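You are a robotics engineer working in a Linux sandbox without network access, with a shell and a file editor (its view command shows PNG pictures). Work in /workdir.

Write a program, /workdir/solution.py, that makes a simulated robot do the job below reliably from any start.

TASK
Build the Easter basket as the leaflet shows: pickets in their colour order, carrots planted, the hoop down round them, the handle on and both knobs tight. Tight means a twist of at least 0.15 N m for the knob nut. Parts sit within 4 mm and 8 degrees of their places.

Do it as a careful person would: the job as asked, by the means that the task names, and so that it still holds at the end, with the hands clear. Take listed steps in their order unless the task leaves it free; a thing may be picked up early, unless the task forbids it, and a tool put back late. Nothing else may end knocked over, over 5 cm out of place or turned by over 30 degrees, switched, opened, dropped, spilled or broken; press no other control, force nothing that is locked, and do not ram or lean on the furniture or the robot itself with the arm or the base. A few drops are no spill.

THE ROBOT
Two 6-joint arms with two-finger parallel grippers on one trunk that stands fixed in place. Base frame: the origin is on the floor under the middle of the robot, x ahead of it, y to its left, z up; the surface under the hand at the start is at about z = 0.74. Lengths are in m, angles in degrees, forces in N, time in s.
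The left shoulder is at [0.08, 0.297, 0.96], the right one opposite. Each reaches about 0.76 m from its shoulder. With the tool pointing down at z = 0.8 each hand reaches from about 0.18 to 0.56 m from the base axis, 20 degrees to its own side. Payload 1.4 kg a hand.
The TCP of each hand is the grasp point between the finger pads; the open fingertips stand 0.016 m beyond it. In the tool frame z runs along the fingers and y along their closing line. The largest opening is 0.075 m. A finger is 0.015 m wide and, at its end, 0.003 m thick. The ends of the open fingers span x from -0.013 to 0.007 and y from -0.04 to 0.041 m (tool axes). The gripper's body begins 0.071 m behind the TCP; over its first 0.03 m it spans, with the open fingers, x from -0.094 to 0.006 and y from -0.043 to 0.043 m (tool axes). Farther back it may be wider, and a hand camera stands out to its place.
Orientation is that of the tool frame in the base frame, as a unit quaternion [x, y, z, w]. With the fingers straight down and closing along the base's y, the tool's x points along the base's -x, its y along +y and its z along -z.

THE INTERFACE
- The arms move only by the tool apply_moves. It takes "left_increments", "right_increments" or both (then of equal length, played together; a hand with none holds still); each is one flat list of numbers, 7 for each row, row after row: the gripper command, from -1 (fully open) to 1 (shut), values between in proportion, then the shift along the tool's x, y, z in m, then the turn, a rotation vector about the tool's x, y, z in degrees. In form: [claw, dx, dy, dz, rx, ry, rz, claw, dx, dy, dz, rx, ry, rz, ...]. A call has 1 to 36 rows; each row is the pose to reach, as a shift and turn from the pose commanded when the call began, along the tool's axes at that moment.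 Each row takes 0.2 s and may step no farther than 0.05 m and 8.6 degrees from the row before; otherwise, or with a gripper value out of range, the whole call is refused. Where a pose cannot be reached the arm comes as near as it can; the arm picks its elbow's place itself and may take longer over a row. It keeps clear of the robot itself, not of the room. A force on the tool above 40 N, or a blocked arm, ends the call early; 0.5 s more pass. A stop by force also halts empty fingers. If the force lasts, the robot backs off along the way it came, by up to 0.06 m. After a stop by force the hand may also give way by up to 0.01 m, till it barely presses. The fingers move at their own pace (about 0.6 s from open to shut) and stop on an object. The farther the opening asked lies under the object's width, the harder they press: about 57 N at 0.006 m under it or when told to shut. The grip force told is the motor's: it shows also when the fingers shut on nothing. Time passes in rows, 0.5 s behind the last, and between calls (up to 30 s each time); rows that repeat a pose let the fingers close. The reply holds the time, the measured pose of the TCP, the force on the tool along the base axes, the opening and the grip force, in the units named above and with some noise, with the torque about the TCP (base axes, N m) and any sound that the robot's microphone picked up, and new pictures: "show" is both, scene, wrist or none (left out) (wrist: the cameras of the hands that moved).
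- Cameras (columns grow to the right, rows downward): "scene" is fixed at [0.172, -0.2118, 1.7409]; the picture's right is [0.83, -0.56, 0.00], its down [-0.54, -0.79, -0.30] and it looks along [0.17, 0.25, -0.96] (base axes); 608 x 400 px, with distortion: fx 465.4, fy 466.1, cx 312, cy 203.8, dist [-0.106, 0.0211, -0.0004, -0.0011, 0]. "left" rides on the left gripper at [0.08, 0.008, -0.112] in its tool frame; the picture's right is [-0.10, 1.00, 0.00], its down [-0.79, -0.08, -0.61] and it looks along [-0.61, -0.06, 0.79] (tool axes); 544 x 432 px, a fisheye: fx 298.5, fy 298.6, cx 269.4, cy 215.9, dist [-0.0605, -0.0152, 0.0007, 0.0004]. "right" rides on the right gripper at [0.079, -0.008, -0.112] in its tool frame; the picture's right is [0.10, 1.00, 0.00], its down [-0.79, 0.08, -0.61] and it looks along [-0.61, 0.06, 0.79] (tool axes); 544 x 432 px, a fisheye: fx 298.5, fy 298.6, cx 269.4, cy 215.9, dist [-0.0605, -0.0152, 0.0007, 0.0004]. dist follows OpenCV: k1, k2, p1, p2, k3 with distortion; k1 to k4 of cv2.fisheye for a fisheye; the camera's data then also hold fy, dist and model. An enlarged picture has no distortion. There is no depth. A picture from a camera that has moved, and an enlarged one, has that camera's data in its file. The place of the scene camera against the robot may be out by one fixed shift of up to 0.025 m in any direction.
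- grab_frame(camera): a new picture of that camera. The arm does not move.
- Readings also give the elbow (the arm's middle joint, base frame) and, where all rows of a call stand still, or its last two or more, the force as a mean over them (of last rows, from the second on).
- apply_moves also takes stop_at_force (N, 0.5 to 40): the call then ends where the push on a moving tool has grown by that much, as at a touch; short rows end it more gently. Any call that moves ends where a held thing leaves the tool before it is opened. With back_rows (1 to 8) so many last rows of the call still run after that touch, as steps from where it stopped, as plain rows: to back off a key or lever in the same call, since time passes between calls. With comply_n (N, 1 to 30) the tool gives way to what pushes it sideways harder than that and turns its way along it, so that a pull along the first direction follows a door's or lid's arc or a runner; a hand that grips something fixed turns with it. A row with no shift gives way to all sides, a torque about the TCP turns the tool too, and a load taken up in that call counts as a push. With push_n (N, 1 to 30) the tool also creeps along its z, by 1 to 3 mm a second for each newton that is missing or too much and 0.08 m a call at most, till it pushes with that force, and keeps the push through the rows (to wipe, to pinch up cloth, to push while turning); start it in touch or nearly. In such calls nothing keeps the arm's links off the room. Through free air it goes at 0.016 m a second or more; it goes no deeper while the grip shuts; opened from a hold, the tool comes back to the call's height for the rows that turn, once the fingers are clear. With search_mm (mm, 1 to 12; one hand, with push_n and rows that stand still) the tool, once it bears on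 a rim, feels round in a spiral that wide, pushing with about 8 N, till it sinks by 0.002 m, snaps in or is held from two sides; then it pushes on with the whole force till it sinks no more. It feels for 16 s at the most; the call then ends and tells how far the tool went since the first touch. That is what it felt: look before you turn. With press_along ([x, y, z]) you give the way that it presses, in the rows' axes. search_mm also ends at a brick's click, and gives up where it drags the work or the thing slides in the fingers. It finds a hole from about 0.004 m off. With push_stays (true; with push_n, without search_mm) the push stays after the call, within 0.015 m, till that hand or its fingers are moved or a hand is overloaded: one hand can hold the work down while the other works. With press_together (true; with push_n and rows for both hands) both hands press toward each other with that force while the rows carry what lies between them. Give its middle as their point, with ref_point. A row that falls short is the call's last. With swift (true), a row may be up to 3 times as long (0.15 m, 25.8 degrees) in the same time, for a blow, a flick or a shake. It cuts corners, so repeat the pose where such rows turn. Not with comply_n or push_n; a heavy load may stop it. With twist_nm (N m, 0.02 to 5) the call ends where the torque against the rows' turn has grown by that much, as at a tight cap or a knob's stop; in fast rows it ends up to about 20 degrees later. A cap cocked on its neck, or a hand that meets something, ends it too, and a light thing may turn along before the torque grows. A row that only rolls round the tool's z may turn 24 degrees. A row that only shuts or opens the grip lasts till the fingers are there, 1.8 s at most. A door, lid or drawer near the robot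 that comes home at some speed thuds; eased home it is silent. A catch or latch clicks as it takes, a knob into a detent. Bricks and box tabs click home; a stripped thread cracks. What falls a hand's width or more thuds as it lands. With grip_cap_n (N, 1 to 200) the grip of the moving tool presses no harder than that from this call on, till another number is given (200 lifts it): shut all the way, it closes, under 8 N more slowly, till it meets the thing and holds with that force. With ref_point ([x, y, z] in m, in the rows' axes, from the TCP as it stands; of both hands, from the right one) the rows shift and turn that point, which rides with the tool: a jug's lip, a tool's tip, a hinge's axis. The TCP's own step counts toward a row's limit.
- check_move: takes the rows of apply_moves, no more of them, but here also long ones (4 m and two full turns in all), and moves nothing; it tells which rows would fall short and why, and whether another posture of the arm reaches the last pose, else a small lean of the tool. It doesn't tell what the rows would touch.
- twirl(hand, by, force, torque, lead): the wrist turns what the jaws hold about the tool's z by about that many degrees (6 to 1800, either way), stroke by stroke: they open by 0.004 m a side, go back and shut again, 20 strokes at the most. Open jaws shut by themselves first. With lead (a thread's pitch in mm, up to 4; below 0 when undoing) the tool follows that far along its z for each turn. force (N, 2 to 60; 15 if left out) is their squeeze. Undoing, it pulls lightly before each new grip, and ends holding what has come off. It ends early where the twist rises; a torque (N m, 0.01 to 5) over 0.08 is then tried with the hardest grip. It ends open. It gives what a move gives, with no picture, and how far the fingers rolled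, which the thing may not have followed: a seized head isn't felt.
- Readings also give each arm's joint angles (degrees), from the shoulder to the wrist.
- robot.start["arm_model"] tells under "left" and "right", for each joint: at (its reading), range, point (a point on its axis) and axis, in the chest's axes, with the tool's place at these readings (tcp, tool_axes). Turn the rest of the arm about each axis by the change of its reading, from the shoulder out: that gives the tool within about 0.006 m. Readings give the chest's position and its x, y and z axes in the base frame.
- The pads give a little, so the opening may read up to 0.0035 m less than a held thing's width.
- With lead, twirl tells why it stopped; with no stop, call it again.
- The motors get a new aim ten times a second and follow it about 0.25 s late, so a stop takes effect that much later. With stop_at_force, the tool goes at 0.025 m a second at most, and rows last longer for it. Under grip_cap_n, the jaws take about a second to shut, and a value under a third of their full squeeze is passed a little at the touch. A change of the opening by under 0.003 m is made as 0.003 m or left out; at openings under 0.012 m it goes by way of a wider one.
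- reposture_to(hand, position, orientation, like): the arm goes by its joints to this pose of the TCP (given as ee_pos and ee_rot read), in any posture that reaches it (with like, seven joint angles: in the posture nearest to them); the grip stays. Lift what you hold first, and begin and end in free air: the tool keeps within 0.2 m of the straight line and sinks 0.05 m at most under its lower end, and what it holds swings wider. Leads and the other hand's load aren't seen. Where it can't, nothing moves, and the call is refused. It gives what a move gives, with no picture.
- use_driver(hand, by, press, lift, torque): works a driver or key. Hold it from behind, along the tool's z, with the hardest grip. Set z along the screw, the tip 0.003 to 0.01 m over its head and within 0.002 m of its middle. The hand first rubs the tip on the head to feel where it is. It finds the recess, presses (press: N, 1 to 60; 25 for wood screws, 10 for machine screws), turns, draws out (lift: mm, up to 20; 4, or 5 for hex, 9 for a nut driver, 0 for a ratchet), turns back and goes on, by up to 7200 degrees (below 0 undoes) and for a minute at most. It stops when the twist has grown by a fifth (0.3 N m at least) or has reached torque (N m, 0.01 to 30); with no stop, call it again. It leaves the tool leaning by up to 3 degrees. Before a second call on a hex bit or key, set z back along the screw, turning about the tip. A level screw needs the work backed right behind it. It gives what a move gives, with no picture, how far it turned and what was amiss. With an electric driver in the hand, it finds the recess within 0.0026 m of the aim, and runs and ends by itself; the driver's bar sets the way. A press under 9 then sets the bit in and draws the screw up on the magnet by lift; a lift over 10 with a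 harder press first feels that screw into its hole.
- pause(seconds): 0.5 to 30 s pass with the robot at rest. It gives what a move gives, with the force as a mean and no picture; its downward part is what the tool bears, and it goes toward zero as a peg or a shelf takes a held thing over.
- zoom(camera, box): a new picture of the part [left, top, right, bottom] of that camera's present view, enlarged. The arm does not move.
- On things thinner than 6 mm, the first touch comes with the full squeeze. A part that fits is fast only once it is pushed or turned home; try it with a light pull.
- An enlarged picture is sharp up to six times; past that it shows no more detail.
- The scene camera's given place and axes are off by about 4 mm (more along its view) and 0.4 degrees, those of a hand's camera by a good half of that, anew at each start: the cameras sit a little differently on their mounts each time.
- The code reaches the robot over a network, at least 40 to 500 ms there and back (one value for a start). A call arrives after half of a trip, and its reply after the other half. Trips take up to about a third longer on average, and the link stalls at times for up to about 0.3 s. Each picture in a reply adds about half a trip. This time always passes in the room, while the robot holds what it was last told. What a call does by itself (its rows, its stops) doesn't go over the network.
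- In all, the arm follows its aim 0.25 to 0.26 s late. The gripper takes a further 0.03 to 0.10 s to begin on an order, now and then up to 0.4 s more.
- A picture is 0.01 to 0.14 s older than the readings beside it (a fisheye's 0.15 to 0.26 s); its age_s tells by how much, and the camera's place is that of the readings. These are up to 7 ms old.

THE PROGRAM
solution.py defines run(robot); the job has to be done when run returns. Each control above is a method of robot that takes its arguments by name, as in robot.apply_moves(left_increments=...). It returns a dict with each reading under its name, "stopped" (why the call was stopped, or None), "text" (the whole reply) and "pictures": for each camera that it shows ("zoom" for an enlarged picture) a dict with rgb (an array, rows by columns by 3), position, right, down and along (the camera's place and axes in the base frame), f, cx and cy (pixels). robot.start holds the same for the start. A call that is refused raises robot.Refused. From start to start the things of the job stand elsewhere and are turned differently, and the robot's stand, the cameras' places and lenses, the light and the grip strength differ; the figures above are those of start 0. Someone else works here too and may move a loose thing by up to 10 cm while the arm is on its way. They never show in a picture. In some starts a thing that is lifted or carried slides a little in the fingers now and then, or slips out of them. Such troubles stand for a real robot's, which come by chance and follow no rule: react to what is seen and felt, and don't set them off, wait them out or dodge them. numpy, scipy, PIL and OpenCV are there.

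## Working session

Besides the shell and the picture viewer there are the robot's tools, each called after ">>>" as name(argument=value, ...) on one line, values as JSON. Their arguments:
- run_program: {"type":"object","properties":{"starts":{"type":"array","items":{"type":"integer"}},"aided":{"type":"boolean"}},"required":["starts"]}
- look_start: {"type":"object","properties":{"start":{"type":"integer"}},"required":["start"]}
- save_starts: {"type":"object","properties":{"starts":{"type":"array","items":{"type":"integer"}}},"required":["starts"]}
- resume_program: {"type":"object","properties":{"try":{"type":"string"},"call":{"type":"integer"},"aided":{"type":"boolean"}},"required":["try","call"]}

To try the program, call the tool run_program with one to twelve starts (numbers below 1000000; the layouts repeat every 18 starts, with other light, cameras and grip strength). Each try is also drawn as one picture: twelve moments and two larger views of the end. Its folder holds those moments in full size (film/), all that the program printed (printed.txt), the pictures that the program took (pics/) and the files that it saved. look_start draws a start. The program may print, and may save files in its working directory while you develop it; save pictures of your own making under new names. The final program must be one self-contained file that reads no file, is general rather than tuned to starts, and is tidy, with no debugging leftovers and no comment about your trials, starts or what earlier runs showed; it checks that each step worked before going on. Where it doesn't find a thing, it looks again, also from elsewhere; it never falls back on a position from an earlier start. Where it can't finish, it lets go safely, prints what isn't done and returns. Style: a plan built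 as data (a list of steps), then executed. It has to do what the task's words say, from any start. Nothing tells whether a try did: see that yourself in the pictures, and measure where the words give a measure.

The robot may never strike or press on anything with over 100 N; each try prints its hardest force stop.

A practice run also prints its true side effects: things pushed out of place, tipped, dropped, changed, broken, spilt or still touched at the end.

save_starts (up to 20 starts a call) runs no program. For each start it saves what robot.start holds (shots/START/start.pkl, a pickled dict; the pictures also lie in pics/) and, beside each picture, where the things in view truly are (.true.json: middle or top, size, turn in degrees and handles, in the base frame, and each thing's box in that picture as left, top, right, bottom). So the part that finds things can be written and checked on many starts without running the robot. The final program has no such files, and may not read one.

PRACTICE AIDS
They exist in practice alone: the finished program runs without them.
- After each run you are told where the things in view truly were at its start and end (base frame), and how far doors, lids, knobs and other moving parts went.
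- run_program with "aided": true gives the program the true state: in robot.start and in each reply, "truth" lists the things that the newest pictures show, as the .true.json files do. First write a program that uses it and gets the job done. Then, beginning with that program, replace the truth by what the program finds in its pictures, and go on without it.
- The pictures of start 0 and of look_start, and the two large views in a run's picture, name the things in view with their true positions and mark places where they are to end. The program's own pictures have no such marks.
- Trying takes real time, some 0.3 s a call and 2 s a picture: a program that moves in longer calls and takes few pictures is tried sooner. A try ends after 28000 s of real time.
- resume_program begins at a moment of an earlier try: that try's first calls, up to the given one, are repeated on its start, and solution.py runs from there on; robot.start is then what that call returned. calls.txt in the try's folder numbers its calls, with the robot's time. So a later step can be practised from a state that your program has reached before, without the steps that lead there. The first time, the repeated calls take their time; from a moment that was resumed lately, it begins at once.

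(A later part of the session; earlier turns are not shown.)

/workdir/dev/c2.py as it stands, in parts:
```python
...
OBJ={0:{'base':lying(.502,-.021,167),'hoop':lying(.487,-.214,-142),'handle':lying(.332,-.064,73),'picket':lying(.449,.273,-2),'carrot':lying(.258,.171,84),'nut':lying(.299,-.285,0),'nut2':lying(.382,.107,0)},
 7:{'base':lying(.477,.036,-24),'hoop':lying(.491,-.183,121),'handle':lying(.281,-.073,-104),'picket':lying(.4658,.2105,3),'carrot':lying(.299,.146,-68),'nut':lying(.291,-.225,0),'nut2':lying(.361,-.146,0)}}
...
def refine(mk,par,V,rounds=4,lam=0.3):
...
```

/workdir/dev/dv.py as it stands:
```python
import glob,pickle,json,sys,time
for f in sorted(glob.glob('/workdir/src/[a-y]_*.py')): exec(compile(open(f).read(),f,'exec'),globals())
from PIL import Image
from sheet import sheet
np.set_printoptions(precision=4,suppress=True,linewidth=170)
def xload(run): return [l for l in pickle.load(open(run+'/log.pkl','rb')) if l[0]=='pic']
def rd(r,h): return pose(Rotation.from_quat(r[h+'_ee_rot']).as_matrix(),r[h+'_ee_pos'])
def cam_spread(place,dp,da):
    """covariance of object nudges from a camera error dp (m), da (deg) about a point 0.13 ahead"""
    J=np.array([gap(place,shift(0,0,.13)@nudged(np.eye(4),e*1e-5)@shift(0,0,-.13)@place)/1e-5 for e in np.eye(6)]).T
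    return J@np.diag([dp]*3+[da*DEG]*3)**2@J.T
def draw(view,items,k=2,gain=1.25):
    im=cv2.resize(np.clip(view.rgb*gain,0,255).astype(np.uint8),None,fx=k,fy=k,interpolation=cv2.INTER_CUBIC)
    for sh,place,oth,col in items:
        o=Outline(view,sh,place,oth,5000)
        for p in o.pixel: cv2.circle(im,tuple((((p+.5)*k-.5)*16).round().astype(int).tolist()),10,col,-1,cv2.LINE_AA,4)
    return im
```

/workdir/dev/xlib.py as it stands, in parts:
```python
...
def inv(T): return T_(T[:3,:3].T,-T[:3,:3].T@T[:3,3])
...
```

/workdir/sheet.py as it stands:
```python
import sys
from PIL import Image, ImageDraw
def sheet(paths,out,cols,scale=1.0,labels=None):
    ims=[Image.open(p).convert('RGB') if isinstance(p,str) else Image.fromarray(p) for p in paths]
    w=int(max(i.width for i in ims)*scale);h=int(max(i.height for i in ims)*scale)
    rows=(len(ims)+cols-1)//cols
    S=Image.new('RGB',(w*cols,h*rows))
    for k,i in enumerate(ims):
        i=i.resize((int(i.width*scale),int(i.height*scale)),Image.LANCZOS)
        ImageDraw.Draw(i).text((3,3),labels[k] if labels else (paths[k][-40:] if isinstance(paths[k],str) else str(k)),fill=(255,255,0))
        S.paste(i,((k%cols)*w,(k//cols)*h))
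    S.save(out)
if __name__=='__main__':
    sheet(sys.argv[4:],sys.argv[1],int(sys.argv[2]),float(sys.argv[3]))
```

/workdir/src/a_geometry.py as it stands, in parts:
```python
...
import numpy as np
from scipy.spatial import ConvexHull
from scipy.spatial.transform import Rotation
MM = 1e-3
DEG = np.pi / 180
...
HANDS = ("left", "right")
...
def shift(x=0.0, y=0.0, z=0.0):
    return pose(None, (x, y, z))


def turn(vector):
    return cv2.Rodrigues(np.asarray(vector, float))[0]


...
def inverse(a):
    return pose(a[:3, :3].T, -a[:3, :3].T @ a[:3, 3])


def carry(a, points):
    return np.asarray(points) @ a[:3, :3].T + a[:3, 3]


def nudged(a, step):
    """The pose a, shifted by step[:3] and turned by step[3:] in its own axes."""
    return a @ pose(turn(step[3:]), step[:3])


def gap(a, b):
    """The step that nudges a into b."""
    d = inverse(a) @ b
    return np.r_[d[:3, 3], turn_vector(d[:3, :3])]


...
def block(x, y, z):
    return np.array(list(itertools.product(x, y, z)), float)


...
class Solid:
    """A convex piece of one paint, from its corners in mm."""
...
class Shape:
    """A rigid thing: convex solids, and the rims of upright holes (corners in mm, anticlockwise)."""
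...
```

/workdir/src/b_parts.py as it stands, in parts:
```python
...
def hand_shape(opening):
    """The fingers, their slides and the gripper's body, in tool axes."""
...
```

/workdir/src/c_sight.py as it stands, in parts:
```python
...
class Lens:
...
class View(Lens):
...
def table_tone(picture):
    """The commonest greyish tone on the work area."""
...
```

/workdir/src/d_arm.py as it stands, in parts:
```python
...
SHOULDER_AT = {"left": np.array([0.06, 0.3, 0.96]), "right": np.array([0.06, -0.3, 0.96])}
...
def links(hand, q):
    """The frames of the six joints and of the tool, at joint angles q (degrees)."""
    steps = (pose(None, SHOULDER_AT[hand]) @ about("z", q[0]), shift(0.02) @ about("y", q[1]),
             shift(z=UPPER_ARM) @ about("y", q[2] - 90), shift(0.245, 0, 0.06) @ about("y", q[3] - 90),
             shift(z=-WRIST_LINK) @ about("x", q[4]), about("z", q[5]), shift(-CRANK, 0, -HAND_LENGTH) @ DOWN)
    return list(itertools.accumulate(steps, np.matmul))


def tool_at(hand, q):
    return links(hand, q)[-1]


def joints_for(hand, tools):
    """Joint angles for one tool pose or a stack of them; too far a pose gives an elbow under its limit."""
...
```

View /workdir/v/a.png

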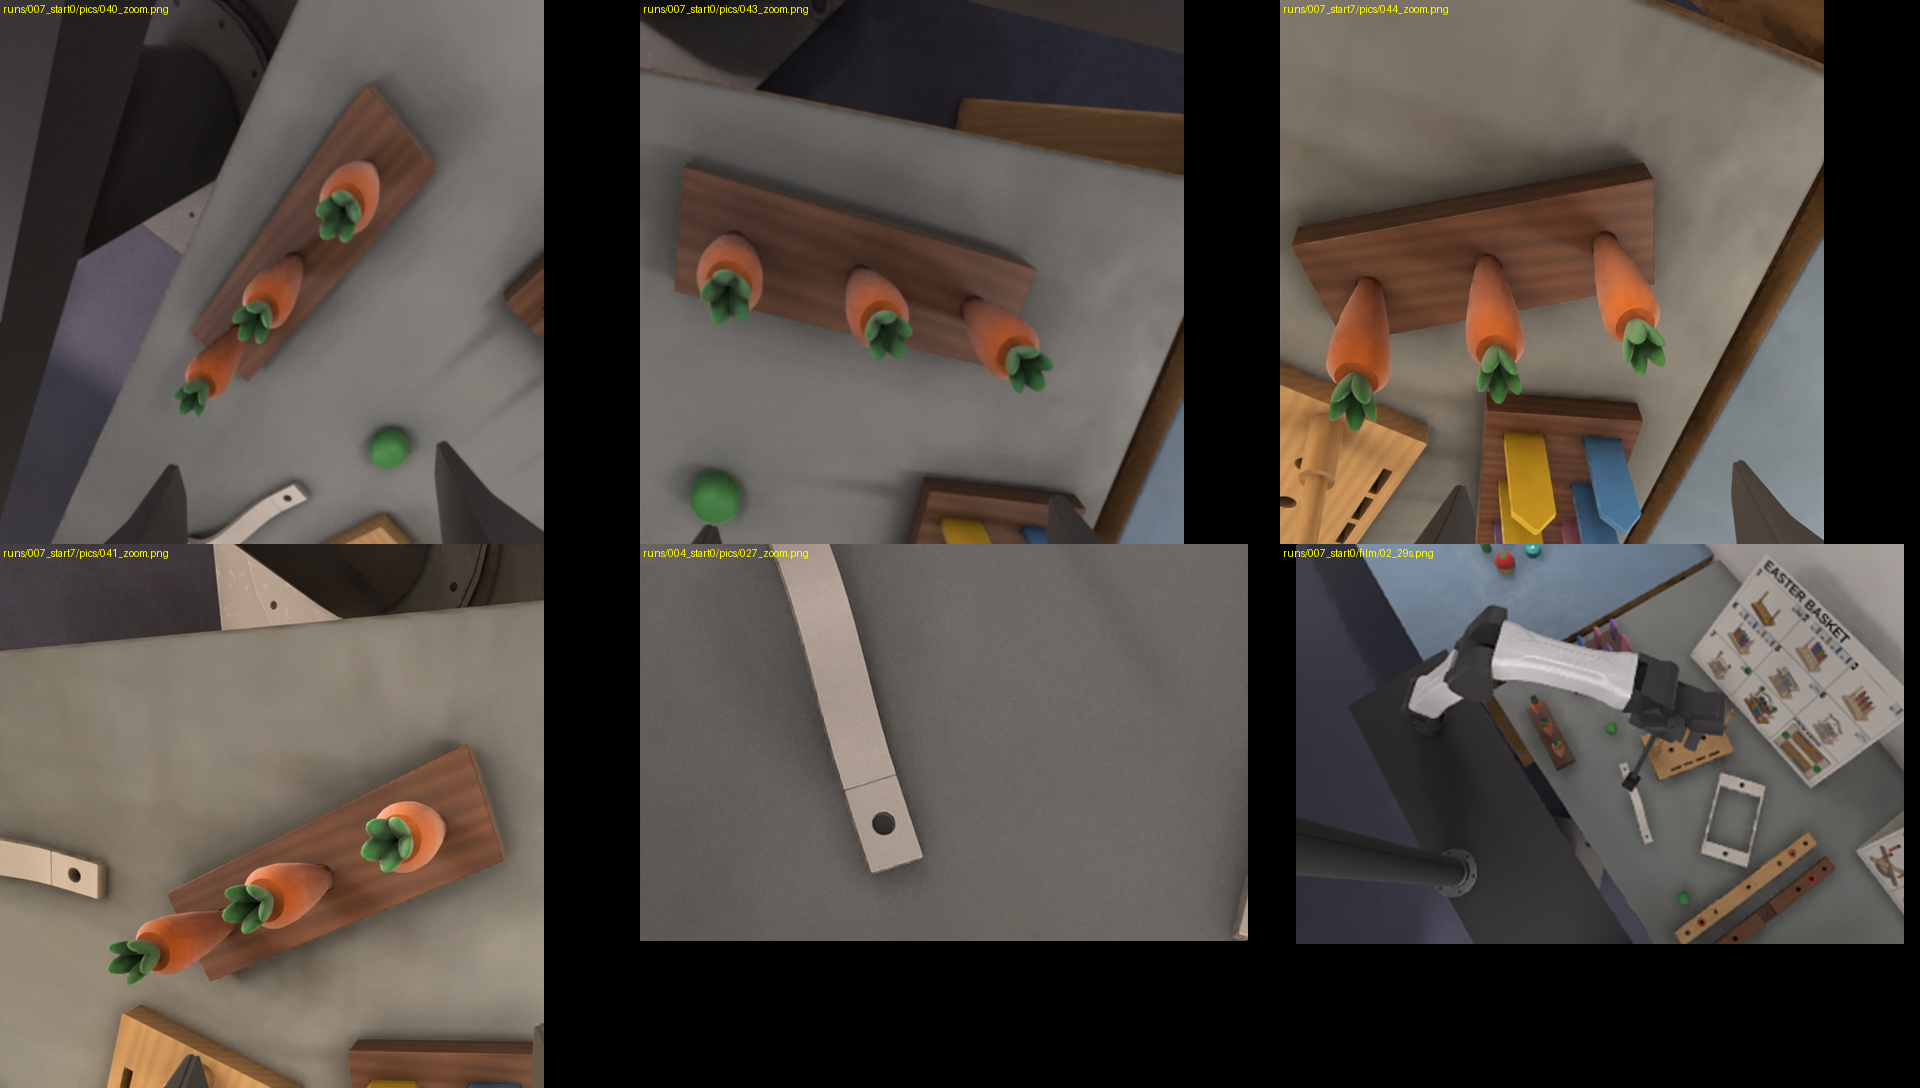

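```bash
cd /workdir && cat > src/e_belief.py <<'E'


# ---------------------------------------------------------------- what is believed

def doubt(millimetres, degrees):
    """The covariance of a nudge, from its spreads along and about the three axes."""
    return np.diag(np.r_[np.broadcast_to(millimetres, 3) * MM, np.broadcast_to(degrees, 3) * DEG] ** 2)


def seen_from(a):
    """Turns a nudge of a frame into the nudge of the frame that rides on it at a."""
    back, (x, y, z) = a[:3, :3].T, a[:3, 3]
    return np.block([[back, back @ np.array([[0, z, -y], [-z, 0, x], [y, -x, 0]])], [np.zeros((3, 3)), back]])


class Belief:
    """One Kalman filter over the errors of the arms, the cameras and all things."""

    def __init__(self):
        self.cover, self.members = np.zeros((0, 0)), []

    def enrol(self, member, cover):
        start = len(self.cover)
        self.cover = block_diag(self.cover, cover)
        self.members.append(member)
        return slice(start, len(self.cover))

    def relation(self, a, b):
        """The pose of b in a (None: the room), and how it hangs on the errors."""
        if a is None:
            return b.pose(), b.slope()
        place = inverse(a.pose()) @ b.pose()
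        return place, b.slope() - seen_from(place) @ a.slope()

    def expect(self, a, b):
        place, slope = self.relation(a, b)
        return place, slope @ self.cover @ slope.T

    def learn(self, a, b, place, information, pull=np.zeros(6)):
        """Take in that b is at `place` in a."""
        total = np.zeros(len(self.cover))
        for _ in range(3):
            now, slope = self.relation(a, b)
            shared = self.cover @ slope.T
            gain = shared @ np.linalg.inv(information @ slope @ shared + np.eye(6))
            step = gain @ (information @ (gap(now, place) + slope @ total) + pull) - total
            total += step
            for member in self.members:
                member.correct(step[member.block])
        self.cover = self.cover - gain @ information @ shared.T
        self.cover = (self.cover + self.cover.T) / 2


class Node:
    """A frame that is believed to be at `at` in its parent."""

    def __init__(self, belief, at, cover, parent=None):
        self.belief, self.at, self.parent = belief, at, parent
        self.block = belief.enrol(self, cover)

    def pose(self):
        return self.parent.pose() @ self.at if self.parent else self.at

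    def slope(self):
        slope = seen_from(self.at) @ self.parent.slope() if self.parent else np.zeros((6, len(self.belief.cover)))
        slope[:, self.block] += np.eye(6)
        return slope

    def correct(self, step):
        self.at = nudged(self.at, step)

    def loosen(self, cover):
        self.belief.cover[self.block, self.block] += cover

    def put(self, parent, at, cover):
        self.parent, self.at = parent, at
        self.belief.cover[self.block] = self.belief.cover[:, self.block] = 0
        self.loosen(cover)

    def pass_to(self, parent):
        """Ride on another parent from now on, without moving."""
        at, slope = self.belief.relation(parent, self)
        change = np.eye(len(self.belief.cover))
        change[self.block] = slope
        self.belief.cover = change @ self.belief.cover @ change.T
        self.parent, self.at = parent, at

    def rides_on(self, other):
        return self.parent is not None and (self.parent is other or self.parent.rides_on(other))


class Thing(Node):
    def __init__(self, belief, name, kind, shape):
        super().__init__(belief, np.eye(4), np.zeros((6, 6)))
        self.name, self.kind, self.shape, self.found = name, kind, shape, False


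class Arm:
    """Where the tool truly is, given the motors' readings: a model whose errors the pictures teach."""

    SPREADS = {"offset": np.array([1.5, 1.2, 1.5, 2.5, 2.5, 1.5]), "scale": np.full(6, 0.012),
               "sag": np.array([0, 0.1, 0.3, 0.5, 0.2, 0]), "backlash": np.full(6, 0.04),
               "footing": np.r_[np.array([6, 4, 3]) * MM, np.array([0.35, 0.35, 0]) * DEG],
               "lean": np.array([0.5, 1.2, 0.3, 0.4, 1.0, 0.2]) * DEG,
               "hand": np.r_[np.full(3, 0.5 * MM), np.array([0.2, 0.2, 0.8]) * DEG],
               "slack": np.r_[np.full(3, 0.45 * MM), np.full(3, 0.13 * DEG)]}
    BACKLASH = np.array([0.16, 0.08, 0.04, 0.03, 0.07, 0.04])
    MIDDLE = np.array([0, 30, 75, 60, 0, 0])
    WEIGHTS = ((1, (0, 0, 0.13), 14), (2, (0.12, 0, 0.05), 10), (3, (0, 0, -0.05), 4.5), (4, (0, 0, 0), 4), (5, (0, 0, -0.07), 7))

    def __init__(self, belief, name, q):
        self.belief, self.name, self.parent = belief, name, None
        self.q, self.play = q, np.zeros(6)
        self.spread = np.array(list(self.SPREADS.values()))
        self.error = np.zeros(self.spread.size)
        self.block = belief.enrol(self, np.eye(self.spread.size))
        self._pose = self._slope = None

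    def weight_on_joints(self, q):
        frames, torque = links(self.name, q), np.zeros(6)
        for link, point, weight in self.WEIGHTS:
            place = carry(frames[link], point)
            for j in range(1, min(link, 4) + 1):
                lever, axis = place - frames[j][:3, 3], frames[j][:3, 0 if j == 4 else 1]
                torque[j] += weight * (lever[0] * axis[1] - lever[1] * axis[0])
        return torque

    def truly(self, q, play, error=None, load=None):
        error = self.error if error is None else error
        load = self.weight_on_joints(q) if load is None else load
        offset, scale, sag, backlash, footing, lean, hand, slack = error.reshape(-1, 6) * self.spread
        frames = links(self.name, q + offset + scale * (q - self.MIDDLE) + sag * load - (self.BACKLASH + backlash) * play)
        tool = frames[-1]
        tool[:3, :3] = turn(frames[0][:3, :3] @ lean[:3] + lean[3:]) @ tool[:3, :3]
        foot = shift(*SHOULDER_AT[self.name])
        return nudged(nudged(foot, footing) @ inverse(foot) @ tool, hand + slack)

    def reading_for(self, target, play=np.zeros(6)):
        """The joint readings at which the tool is truly at the target."""
        told = target
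        for _ in range(4):
            q = joints_for(self.name, told)
            told = tool_at(self.name, q) @ inverse(self.truly(q, play)) @ target
        return joints_for(self.name, told)

    def pose(self):
        if self._pose is None:
            self._pose = self.truly(self.q, self.play)
        return self._pose

    def slope(self):
        if self._slope is None:
            load = self.weight_on_joints(self.q)
            self._slope = np.array([gap(self.pose(), self.truly(self.q, self.play, self.error + step, load)) / 1e-3
                                    for step in np.eye(len(self.error)) * 1e-3]).T
        slope = np.zeros((6, len(self.belief.cover)))
        slope[:, self.block] = self._slope
        return slope

    def correct(self, step):
        self.error, self._pose = self.error + step, None

    def rides_on(self, other):
        return False

    def moved_to(self, q):
        change = q - self.q
        kept = np.exp(-np.linalg.norm(change) / 12 - min(np.linalg.norm(change), 0.5) / 10)
        slack = slice(self.block.stop - 6, self.block.stop)
        self.belief.cover[slack] *= kept
        self.belief.cover[:, slack] *= kept
        self.belief.cover[slack, slack] += np.eye(6) * (1 - kept ** 2)
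        self.error[-6:] *= kept
        self.q, self.play = q, np.clip(self.play + change / 0.15, -1, 1)
        self._pose = self._slope = None
E
sed -i 's/^from scipy.spatial import ConvexHull/from scipy.linalg import block_diag\nfrom scipy.spatial import ConvexHull/' src/a_geometry.py
cat > dev/f1.py <<'E'
from dv import *
from c2 import OBJ
D=pickle.load(open('dev/cal.pkl','rb'))
print(D[0].keys())
for s in (0,7):
  for h in HANDS:
    B=Belief();arm=Arm(B,h,np.zeros(6));E={d['t']:d for d in D if d['s']==s and d['h']==h}
    mount=np.mean([inverse(e['read'])@e['told'] for e in E.values()],0);u,_,v=np.linalg.svd(mount[:3,:3]);mount[:3,:3]=u@v
    cam=Node(B,mount,doubt(1.5,.25),arm)
    th={n:Node(B,OBJ[s][n],doubt((10,10,.2),(.05,.05,3))) for n in OBJ[s]}
    for l in pickle.load(open(f'runs/007_start{s}/log.pkl','rb')):
        if l[0]=='go' and l[1]==h:
            arm.moved_to(joints_for(h,rd(l[3],h)))
            d=E.get(l[3]['clock'])
            if d:
                t=time.time()
                p,S=B.expect(cam,th[d['n']]);g=gap(p,d['place']);R=doubt(.15,.07)
                tool=gap(arm.pose(),th[d['n']].pose()@inverse(d['place'])@inverse(cam.at))
                print(s,h,d['n'],(g/np.r_[[MM]*3,[DEG]*3]).round(1),'sd',(np.sqrt(np.diag(S))/np.r_[[MM]*3,[DEG]*3]).round(1),'m2 %.1f'%(g@np.linalg.solve(S+R,g)))
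                B.learn(cam,th[d['n']],d['place'],np.linalg.inv(R))
    print(time.time()-t)
E
python3 dev/f1.py | cut -c1-130 | awk 'NR<42'
```

```text
dict_keys(['s', 'h', 'n', 'place', 'info', 'told', 'read', 't', 'share', 'F'])
0 left base [-11.6  13.8  16.1   1.9   3.    0.6] sd [27.9 28.9 22.7  3.2  3.7  3.8] m2 1.2
0 left base [ 2.3  0.9 -2.  -0.2 -0.3  0.1] sd [2.5 2.6 1.9 0.5 0.4 0.6] m2 2.6
0 left base [ 0.7 -0.3 -2.1 -0.  -0.  -0.1] sd [1.7 2.2 1.6 0.3 0.4 0.3] m2 4.0
0 left base [-2.  -2.4 -1.9 -0.   0.3  0. ] sd [2.1 2.6 1.9 0.5 0.5 0.3] m2 4.5
0 left base [ 0.4  0.7 -0.   0.1 -0.  -0. ] sd [1.5 1.1 1.9 0.2 0.3 0.2] m2 0.5
0 left base [ 0.4  0.2 -0.4 -0.1 -0.  -0. ] sd [1.6 1.4 1.  0.2 0.3 0.2] m2 1.2
0 left base [-0.8  0.3 -0.   0.2  0.1  0. ] sd [1.2 1.1 0.8 0.2 0.2 0.2] m2 1.3
0 left base [ 0.6  0.4 -0.5  0.  -0.   0. ] sd [1.3 0.9 1.  0.2 0.2 0.2] m2 0.9
0 left picket [-7.2 -0.2 -1.2  0.2  0.1  0.2] sd [11.5 11.7  1.3  0.3  0.3  3.1] m2 1.8
0 left picket [ 1.   1.3  0.6  0.5 -0.3  0.1] sd [1.3 1.5 0.9 0.3 0.2 0.2] m2 4.9
0 left picket [ 0.   0.8 -0.   0.1 -0.1  0.1] sd [1.  1.1 0.8 0.2 0.2 0.2] m2 0.7
0 left picket [-0.9 -0.6  0.3 -0.1  0.2  0.1] sd [1.1 0.9 0.8 0.2 0.2 0.2] m2 1.7
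0 left picket [ 0.6  0.1  0.   0.1 -0.1  0. ] sd [1.1 0.9 0.7 0.2 0.2 0.2] m2 0.6
0 left base [-0.4  0.6  1.6  0.1  0.1  0. ] sd [0.8 0.8 0.7 0.2 0.2 0.1] m2 5.3
0 left base [ 0.1 -0.2 -1.  -0.1 -0.  -0.1] sd [0.8 0.8 0.6 0.1 0.1 0.1] m2 3.2
0 left base [ 0.2  0.7  0.   0.1 -0.1 -0.1] sd [0.7 0.7 0.6 0.1 0.1 0.1] m2 1.5
0 left base [ 0.7 -0.2  0.9 -0.1 -0.1 -0. ] sd [0.8 0.8 0.7 0.1 0.1 0.1] m2 6.8
0.01326131820678711
0 right base [ 9.5 -2.4  1.8 -0.7 -2.1  2.1] sd [30.4 25.7 22.1  3.   3.7  3.9] m2 1.3
0 right base [-3.7  1.8  1.6  0.1 -0.2  0. ] sd [5.3 4.4 6.3 0.6 0.8 0.7] m2 2.2
0 right base [-0.8 -1.8  0.5 -0.3  0.2 -0. ] sd [2.  2.4 1.6 0.4 0.2 0.2] m2 1.8
0 right base [-0.1  1.   0.5  0.  -0.1 -0. ] sd [2.  1.6 1.  0.2 0.3 0.3] m2 1.2
0 right base [ 0.7  1.1 -0.1  0.2 -0.2 -0.1] sd [2.6 1.9 1.3 0.4 0.4 0.3] m2 1.0
0 right base [ 0.1 -0.8 -0.1 -0.1  0.1  0. ] sd [1.1 1.1 0.6 0.2 0.2 0.2] m2 1.0
0 right base [ 0.2 -0.   0.1 -0.  -0.2  0.1] sd [1.  1.1 0.7 0.2 0.2 0.2] m2 1.7
0 right base [ 0.1 -0.4 -0.5 -0.   0.1  0. ] sd [0.9 0.9 0.6 0.2 0.2 0.2] m2 1.6
0 right hoop [-2.5  4.8 -3.  -0.1  0.   0.5] sd [11.6 11.6  1.1  0.2  0.3  3.1] m2 8.6
0 right hoop [ 0.5 -0.9  1.3 -0.4 -0.5  0. ] sd [1.7 1.4 1.1 0.3 0.3 0.3] m2 9.1
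0 right hoop [-1.1  0.5 -0.1  0.1  0.2 -0. ] sd [0.9 0.9 0.7 0.2 0.2 0.2] m2 2.2
0 right hoop [ 0.3  0.9 -0.6  0.3 -0.   0. ] sd [1.1 0.9 0.9 0.2 0.2 0.2] m2 5.3
0 right base [-0.8 -0.2  0.1 -0.1  0.3 -0.1] sd [0.9 0.9 0.6 0.2 0.2 0.2] m2 4.2
0 right base [-0.3 -0.7 -0.2 -0.1  0.1 -0. ] sd [0.7 0.7 0.5 0.1 0.1 0.1] m2 1.9
0 right base [-0.3  0.1 -0.8  0.1  0.2 -0. ] sd [0.7 0.7 0.5 0.1 0.1 0.1] m2 5.6
0 right base [-0.1  0.2  0.5 -0.1  0.1  0. ] sd [0.7 0.7 0.5 0.1 0.1 0.1] m2 1.9
0.012702226638793945
7 left base [ 15.7 -19.8  13.   -1.5  -3.2  -0.6] sd [29.7 27.1 21.5  2.9  3.9  3.8] m2 1.3
7 left base [ 0.5  1.4  0.3  0.2 -0.2  0.1] sd [2.6 2.5 1.8 0.4 0.4 0.6] m2 0.7
7 left base [-0.  -0.1 -1.3  0.  -0.1 -0.2] sd [1.7 2.5 1.6 0.3 0.5 0.3] m2 2.8
7 left base [ 0.6  1.2 -0.4 -0.1 -0.2  0. ] sd [4.7 1.6 4.4 0.3 0.7 0.3] m2 1.9
7 left base [-0.4 -0.8  0.1 -0.  -0.1 -0.1] sd [1.5 1.8 0.9 0.3 0.3 0.3] m2 0.5
```

```bash
cd /workdir && cat > dev/f2.py <<'E'
from dv import *
ims=[]
S=pickle.load(open('shots/0/start.pkl','rb'));bal={c:table_tone(S['pictures'][c]) for c in S['pictures']}
L=xload('runs/005_start0')
for l in L:
    if l[6] in('shut','half','open') and l[1]=='left' and l[2] is not None:
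        v=View(l[1],l[3],bal[l[1]]);sh=hand_shape(l[4]['left_width'])
        im=draw(v,[(sh,inverse(v.told)@rd(l[4],'left'),[],(255,0,0))],k=3,gain=1.8)
        ims.append(im[350:1250,300:1400])
for l in xload('runs/004_start0'):
    if l[1]=='right' and l[2] is not None and len(ims)<4:
        v=View(l[1],l[3],bal[l[1]]);sh=hand_shape(l[4]['right_width'])
        im=draw(v,[(sh,inverse(v.told)@rd(l[4],'right'),[],(255,0,0))],k=2,gain=1.8)
        ims.append(im[188:])
sheet(ims,'v/a.png',2,0.8)
M=[]
for s in range(18):
    S=pickle.load(open(f'shots/{s}/start.pkl','rb'))
    for h in HANDS:
        m=inverse(rd(S,h))@Lens(S['pictures'][h]).told
        print(s,h,(m[:3,3]/MM).round(1),m[:3,2].round(3),S['pictures'][h]['f'],S['pictures'][h]['rgb'].shape,S[h+'_width'],S['pictures']['scene']['rgb'].shape)
E
python3 dev/f2.py
```

```text
0 left [  79.2    8.4 -110.6] [-0.611 -0.06   0.789] 298.5 (432, 544, 3) 0.075 (400, 608, 3)
0 right [  79.1   -7.4 -111.5] [-0.61  0.06  0.79] 298.5 (432, 544, 3) 0.075 (400, 608, 3)
1 left [  80.1    7.8 -111. ] [-0.611 -0.06   0.79 ] 298.5 (432, 544, 3) 0.0749 (400, 608, 3)
1 right [  80.    -7.4 -111.4] [-0.61  0.06  0.79] 298.5 (432, 544, 3) 0.0749 (400, 608, 3)
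2 left [  79.7    7.3 -110.8] [-0.61 -0.06  0.79] 298.5 (432, 544, 3) 0.075 (400, 608, 3)
2 right [  79.4   -8.2 -111.4] [-0.609  0.06   0.791] 298.5 (432, 544, 3) 0.075 (400, 608, 3)
3 left [  79.6    7.3 -111.1] [-0.608 -0.06   0.792] 298.5 (432, 544, 3) 0.075 (400, 608, 3)
3 right [  79.9   -8.4 -111.1] [-0.609  0.059  0.791] 298.5 (432, 544, 3) 0.075 (400, 608, 3)
4 left [  80.     7.4 -110.9] [-0.61  -0.059  0.79 ] 298.5 (432, 544, 3) 0.075 (400, 608, 3)
4 right [  79.9   -8.3 -111.5] [-0.611  0.059  0.79 ] 298.5 (432, 544, 3) 0.075 (400, 608, 3)
5 left [  79.2    7.5 -110.8] [-0.609 -0.06   0.791] 298.5 (432, 544, 3) 0.0751 (400, 608, 3)
5 right [  79.1   -8.1 -111.3] [-0.61  0.06  0.79] 298.5 (432, 544, 3) 0.0751 (400, 608, 3)
6 left [  79.4    8.1 -111.3] [-0.61  -0.059  0.79 ] 298.5 (432, 544, 3) 0.075 (400, 608, 3)
6 right [  79.    -8.  -111.4] [-0.61   0.061  0.79 ] 298.5 (432, 544, 3) 0.075 (400, 608, 3)
7 left [  79.3    7.2 -110.9] [-0.608 -0.059  0.792] 298.5 (432, 544, 3) 0.075 (400, 608, 3)
7 right [  79.8   -8.5 -111.4] [-0.608  0.06   0.792] 298.5 (432, 544, 3) 0.075 (400, 608, 3)
8 left [  79.7    8.  -111. ] [-0.61  -0.061  0.79 ] 298.5 (432, 544, 3) 0.0749 (400, 608, 3)
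8 right [  79.8   -7.5 -111.5] [-0.609  0.057  0.791] 298.5 (432, 544, 3) 0.0749 (400, 608, 3)
9 left [  79.2    7.4 -111. ] [-0.61  -0.059  0.79 ] 298.5 (432, 544, 3) 0.0751 (400, 608, 3)
9 right [  78.9   -7.9 -111.4] [-0.61   0.059  0.79 ] 298.5 (432, 544, 3) 0.0751 (400, 608, 3)
10 left [  79.7    8.2 -111.2] [-0.609 -0.059  0.791] 298.5 (432, 544, 3) 0.0749 (400, 608, 3)
10 right [  79.4   -7.2 -111.6] [-0.609  0.06   0.791] 298.5 (432, 544, 3) 0.0749 (400, 608, 3)
11 left [  79.6    7.3 -110.5] [-0.609 -0.06   0.791] 298.5 (432, 544, 3) 0.075 (400, 608, 3)
11 right [  79.7   -8.2 -111.2] [-0.608  0.059  0.792] 298.5 (432, 544, 3) 0.075 (400, 608, 3)
12 left [  79.2    7.9 -110.9] [-0.611 -0.059  0.79 ] 298.5 (432, 544, 3) 0.075 (400, 608, 3)
12 right [  79.1   -7.4 -111.2] [-0.609  0.059  0.791] 298.5 (432, 544, 3) 0.075 (400, 608, 3)
13 left [  79.6    8.  -111. ] [-0.609 -0.059  0.791] 298.5 (432, 544, 3) 0.075 (400, 608, 3)
13 right [  79.4   -7.2 -111.3] [-0.609  0.06   0.791] 298.5 (432, 544, 3) 0.075 (400, 608, 3)
14 left [  79.2    7.5 -111.1] [-0.607 -0.058  0.792] 298.5 (432, 544, 3) 0.075 (400, 608, 3)
14 right [  79.5   -8.3 -111.3] [-0.609  0.06   0.791] 298.5 (432, 544, 3) 0.075 (400, 608, 3)
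15 left [  79.8    7.8 -110.8] [-0.609 -0.06   0.791] 298.5 (432, 544, 3) 0.0749 (400, 608, 3)
15 right [  79.6   -7.4 -111.5] [-0.609  0.058  0.791] 298.5 (432, 544, 3) 0.0749 (400, 608, 3)
16 left [  79.1    7.5 -111.2] [-0.61  -0.058  0.791] 298.5 (432, 544, 3) 0.075 (400, 608, 3)
16 right [  79.5   -8.2 -111.4] [-0.611  0.061  0.789] 298.5 (432, 544, 3) 0.075 (400, 608, 3)
17 left [  79.1    7.6 -110.8] [-0.609 -0.058  0.791] 298.5 (432, 544, 3) 0.0749 (400, 608, 3)
17 right [  79.4   -8.3 -111.2] [-0.61   0.061  0.79 ] 298.5 (432, 544, 3) 0.0749 (400, 608, 3)
```

View /workdir/v/a.png

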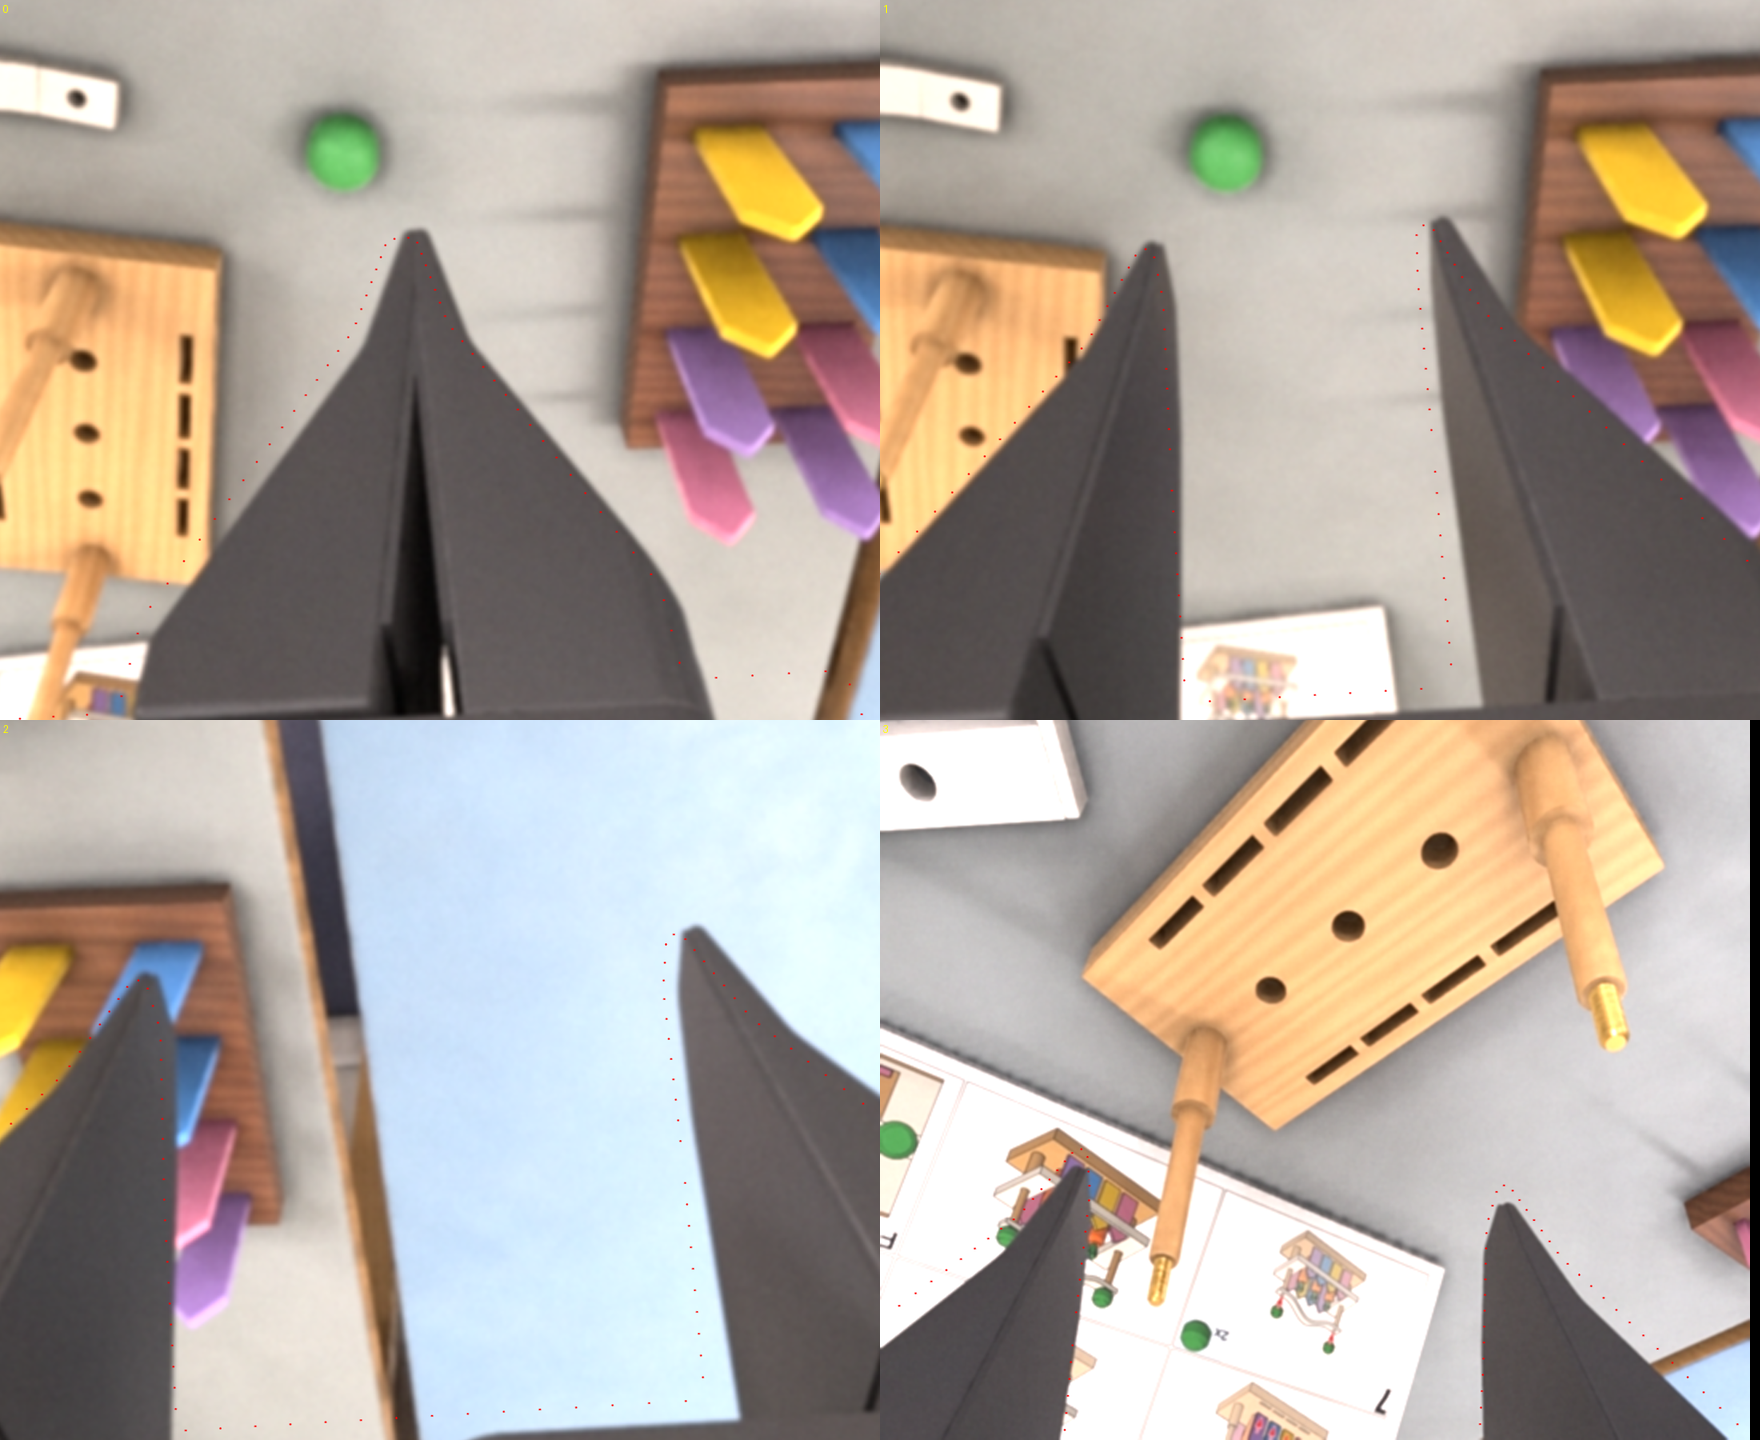

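```bash
cd /workdir && cat > dev/f3.py <<'E'
from c2 import *
def fing(opening,tx=-3,t0=2,t1=6,kz=-6,bx=-21,a0=0.1,a1=2,t2=24,tb=5,hx=-48,th=14,ty=0):
    half, solids = opening / MM / 2, []
    for s in (-1, 1):
        knee = ((bx, -4, a0, tb), (6, kz, a0, t1))
        tip = ((tx, 16, ty, t0), (6, 16, ty, t0), *knee)
        middle = (*knee, (hx, -28, a1, th), (6, -50, 3, t2), (-48, -60, 4, 24), (6, -60, 4, 24))
        heel = ((hx, -28, a1, th), (-72, -42, 3, 20), (-96, -47, 4, 24), (-96, -60, 4, 24), (-48, -60, 4, 24))
        for piece in (tip, middle, heel):
            solids.append(Solid("finger", np.array([(x, s * (half + y), z) for x, z, *ys in piece for y in ys])))
    sh=Shape(solids,spacing=1.5*MM);sh.exposed&=(sh.point[:,2]>-0.036)&(sh.point[:,0]>-0.045)
    return sh
V=[]
for s in range(18):
    S=pickle.load(open(f'shots/{s}/start.pkl','rb'))
    for h in HANDS:
        p=S['pictures'][h];v=View(h,p,table_tone(p));g=inverse(v.told)@rd(S,h)
        J=seen_from(g);V.append((v,g,J@doubt(1.3,.25)@J.T,[]))
mk=lambda **k:fing(.075,**k)
par=dict(t0=2,t1=6,kz=-6,a0=0.1,a1=2,t2=24,ty=0.)
par,pl=refine(mk,par,V,6,lam=1)
G=np.array([gap(g,p)/np.r_[[MM]*3,[DEG]*3] for (v,g,_,_),p in zip(V,pl)])
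print(G[::2].mean(0),G[1::2].mean(0),G.std(0))
print(G.round(1)[:8])
sheet([draw(V[i][0],[(mk(**par),pl[i],[],(255,0,0))],k=4,gain=1.8)[600:1300,500:1650] for i in range(0,24,4)],'v/a.png',2,.8)
E
python3 dev/f3.py
```

```text
{'t0': 2.85, 't1': 7.58, 'kz': -10.55, 'a0': -0.21, 'a1': 2.7, 't2': 24.06, 'ty': -0.23} 
 sd [0.06 0.05 0.18 0.03 0.04 0.11 0.03] share [0.97 0.98 0.99] rms 0.26 36
[ 0.6897 -0.1722 -0.689   0.0095 -0.0173  0.0325] [-0.7209 -0.6731  0.0538  0.1488  0.0019  0.0123] [2.2232 1.3966 1.7673 0.1461 0.102  0.1265]
[[ 1.2  1.8 -0.7 -0.2 -0.  -0. ]
 [-2.3  0.5 -2.   0.1 -0.1  0. ]
 [ 3.5 -3.  -2.2  0.1 -0.1  0.2]
 [-1.   0.1 -0.6  0.3 -0.1 -0.2]
 [-0.3  1.7  2.4 -0.   0.1 -0.2]
 [-0.2  1.  -0.5  0.  -0.  -0. ]
 [ 3.2 -2.7 -2.2  0.2  0.1  0.1]
 [ 2.9  1.6 -4.   0.1  0.1 -0.2]]
```

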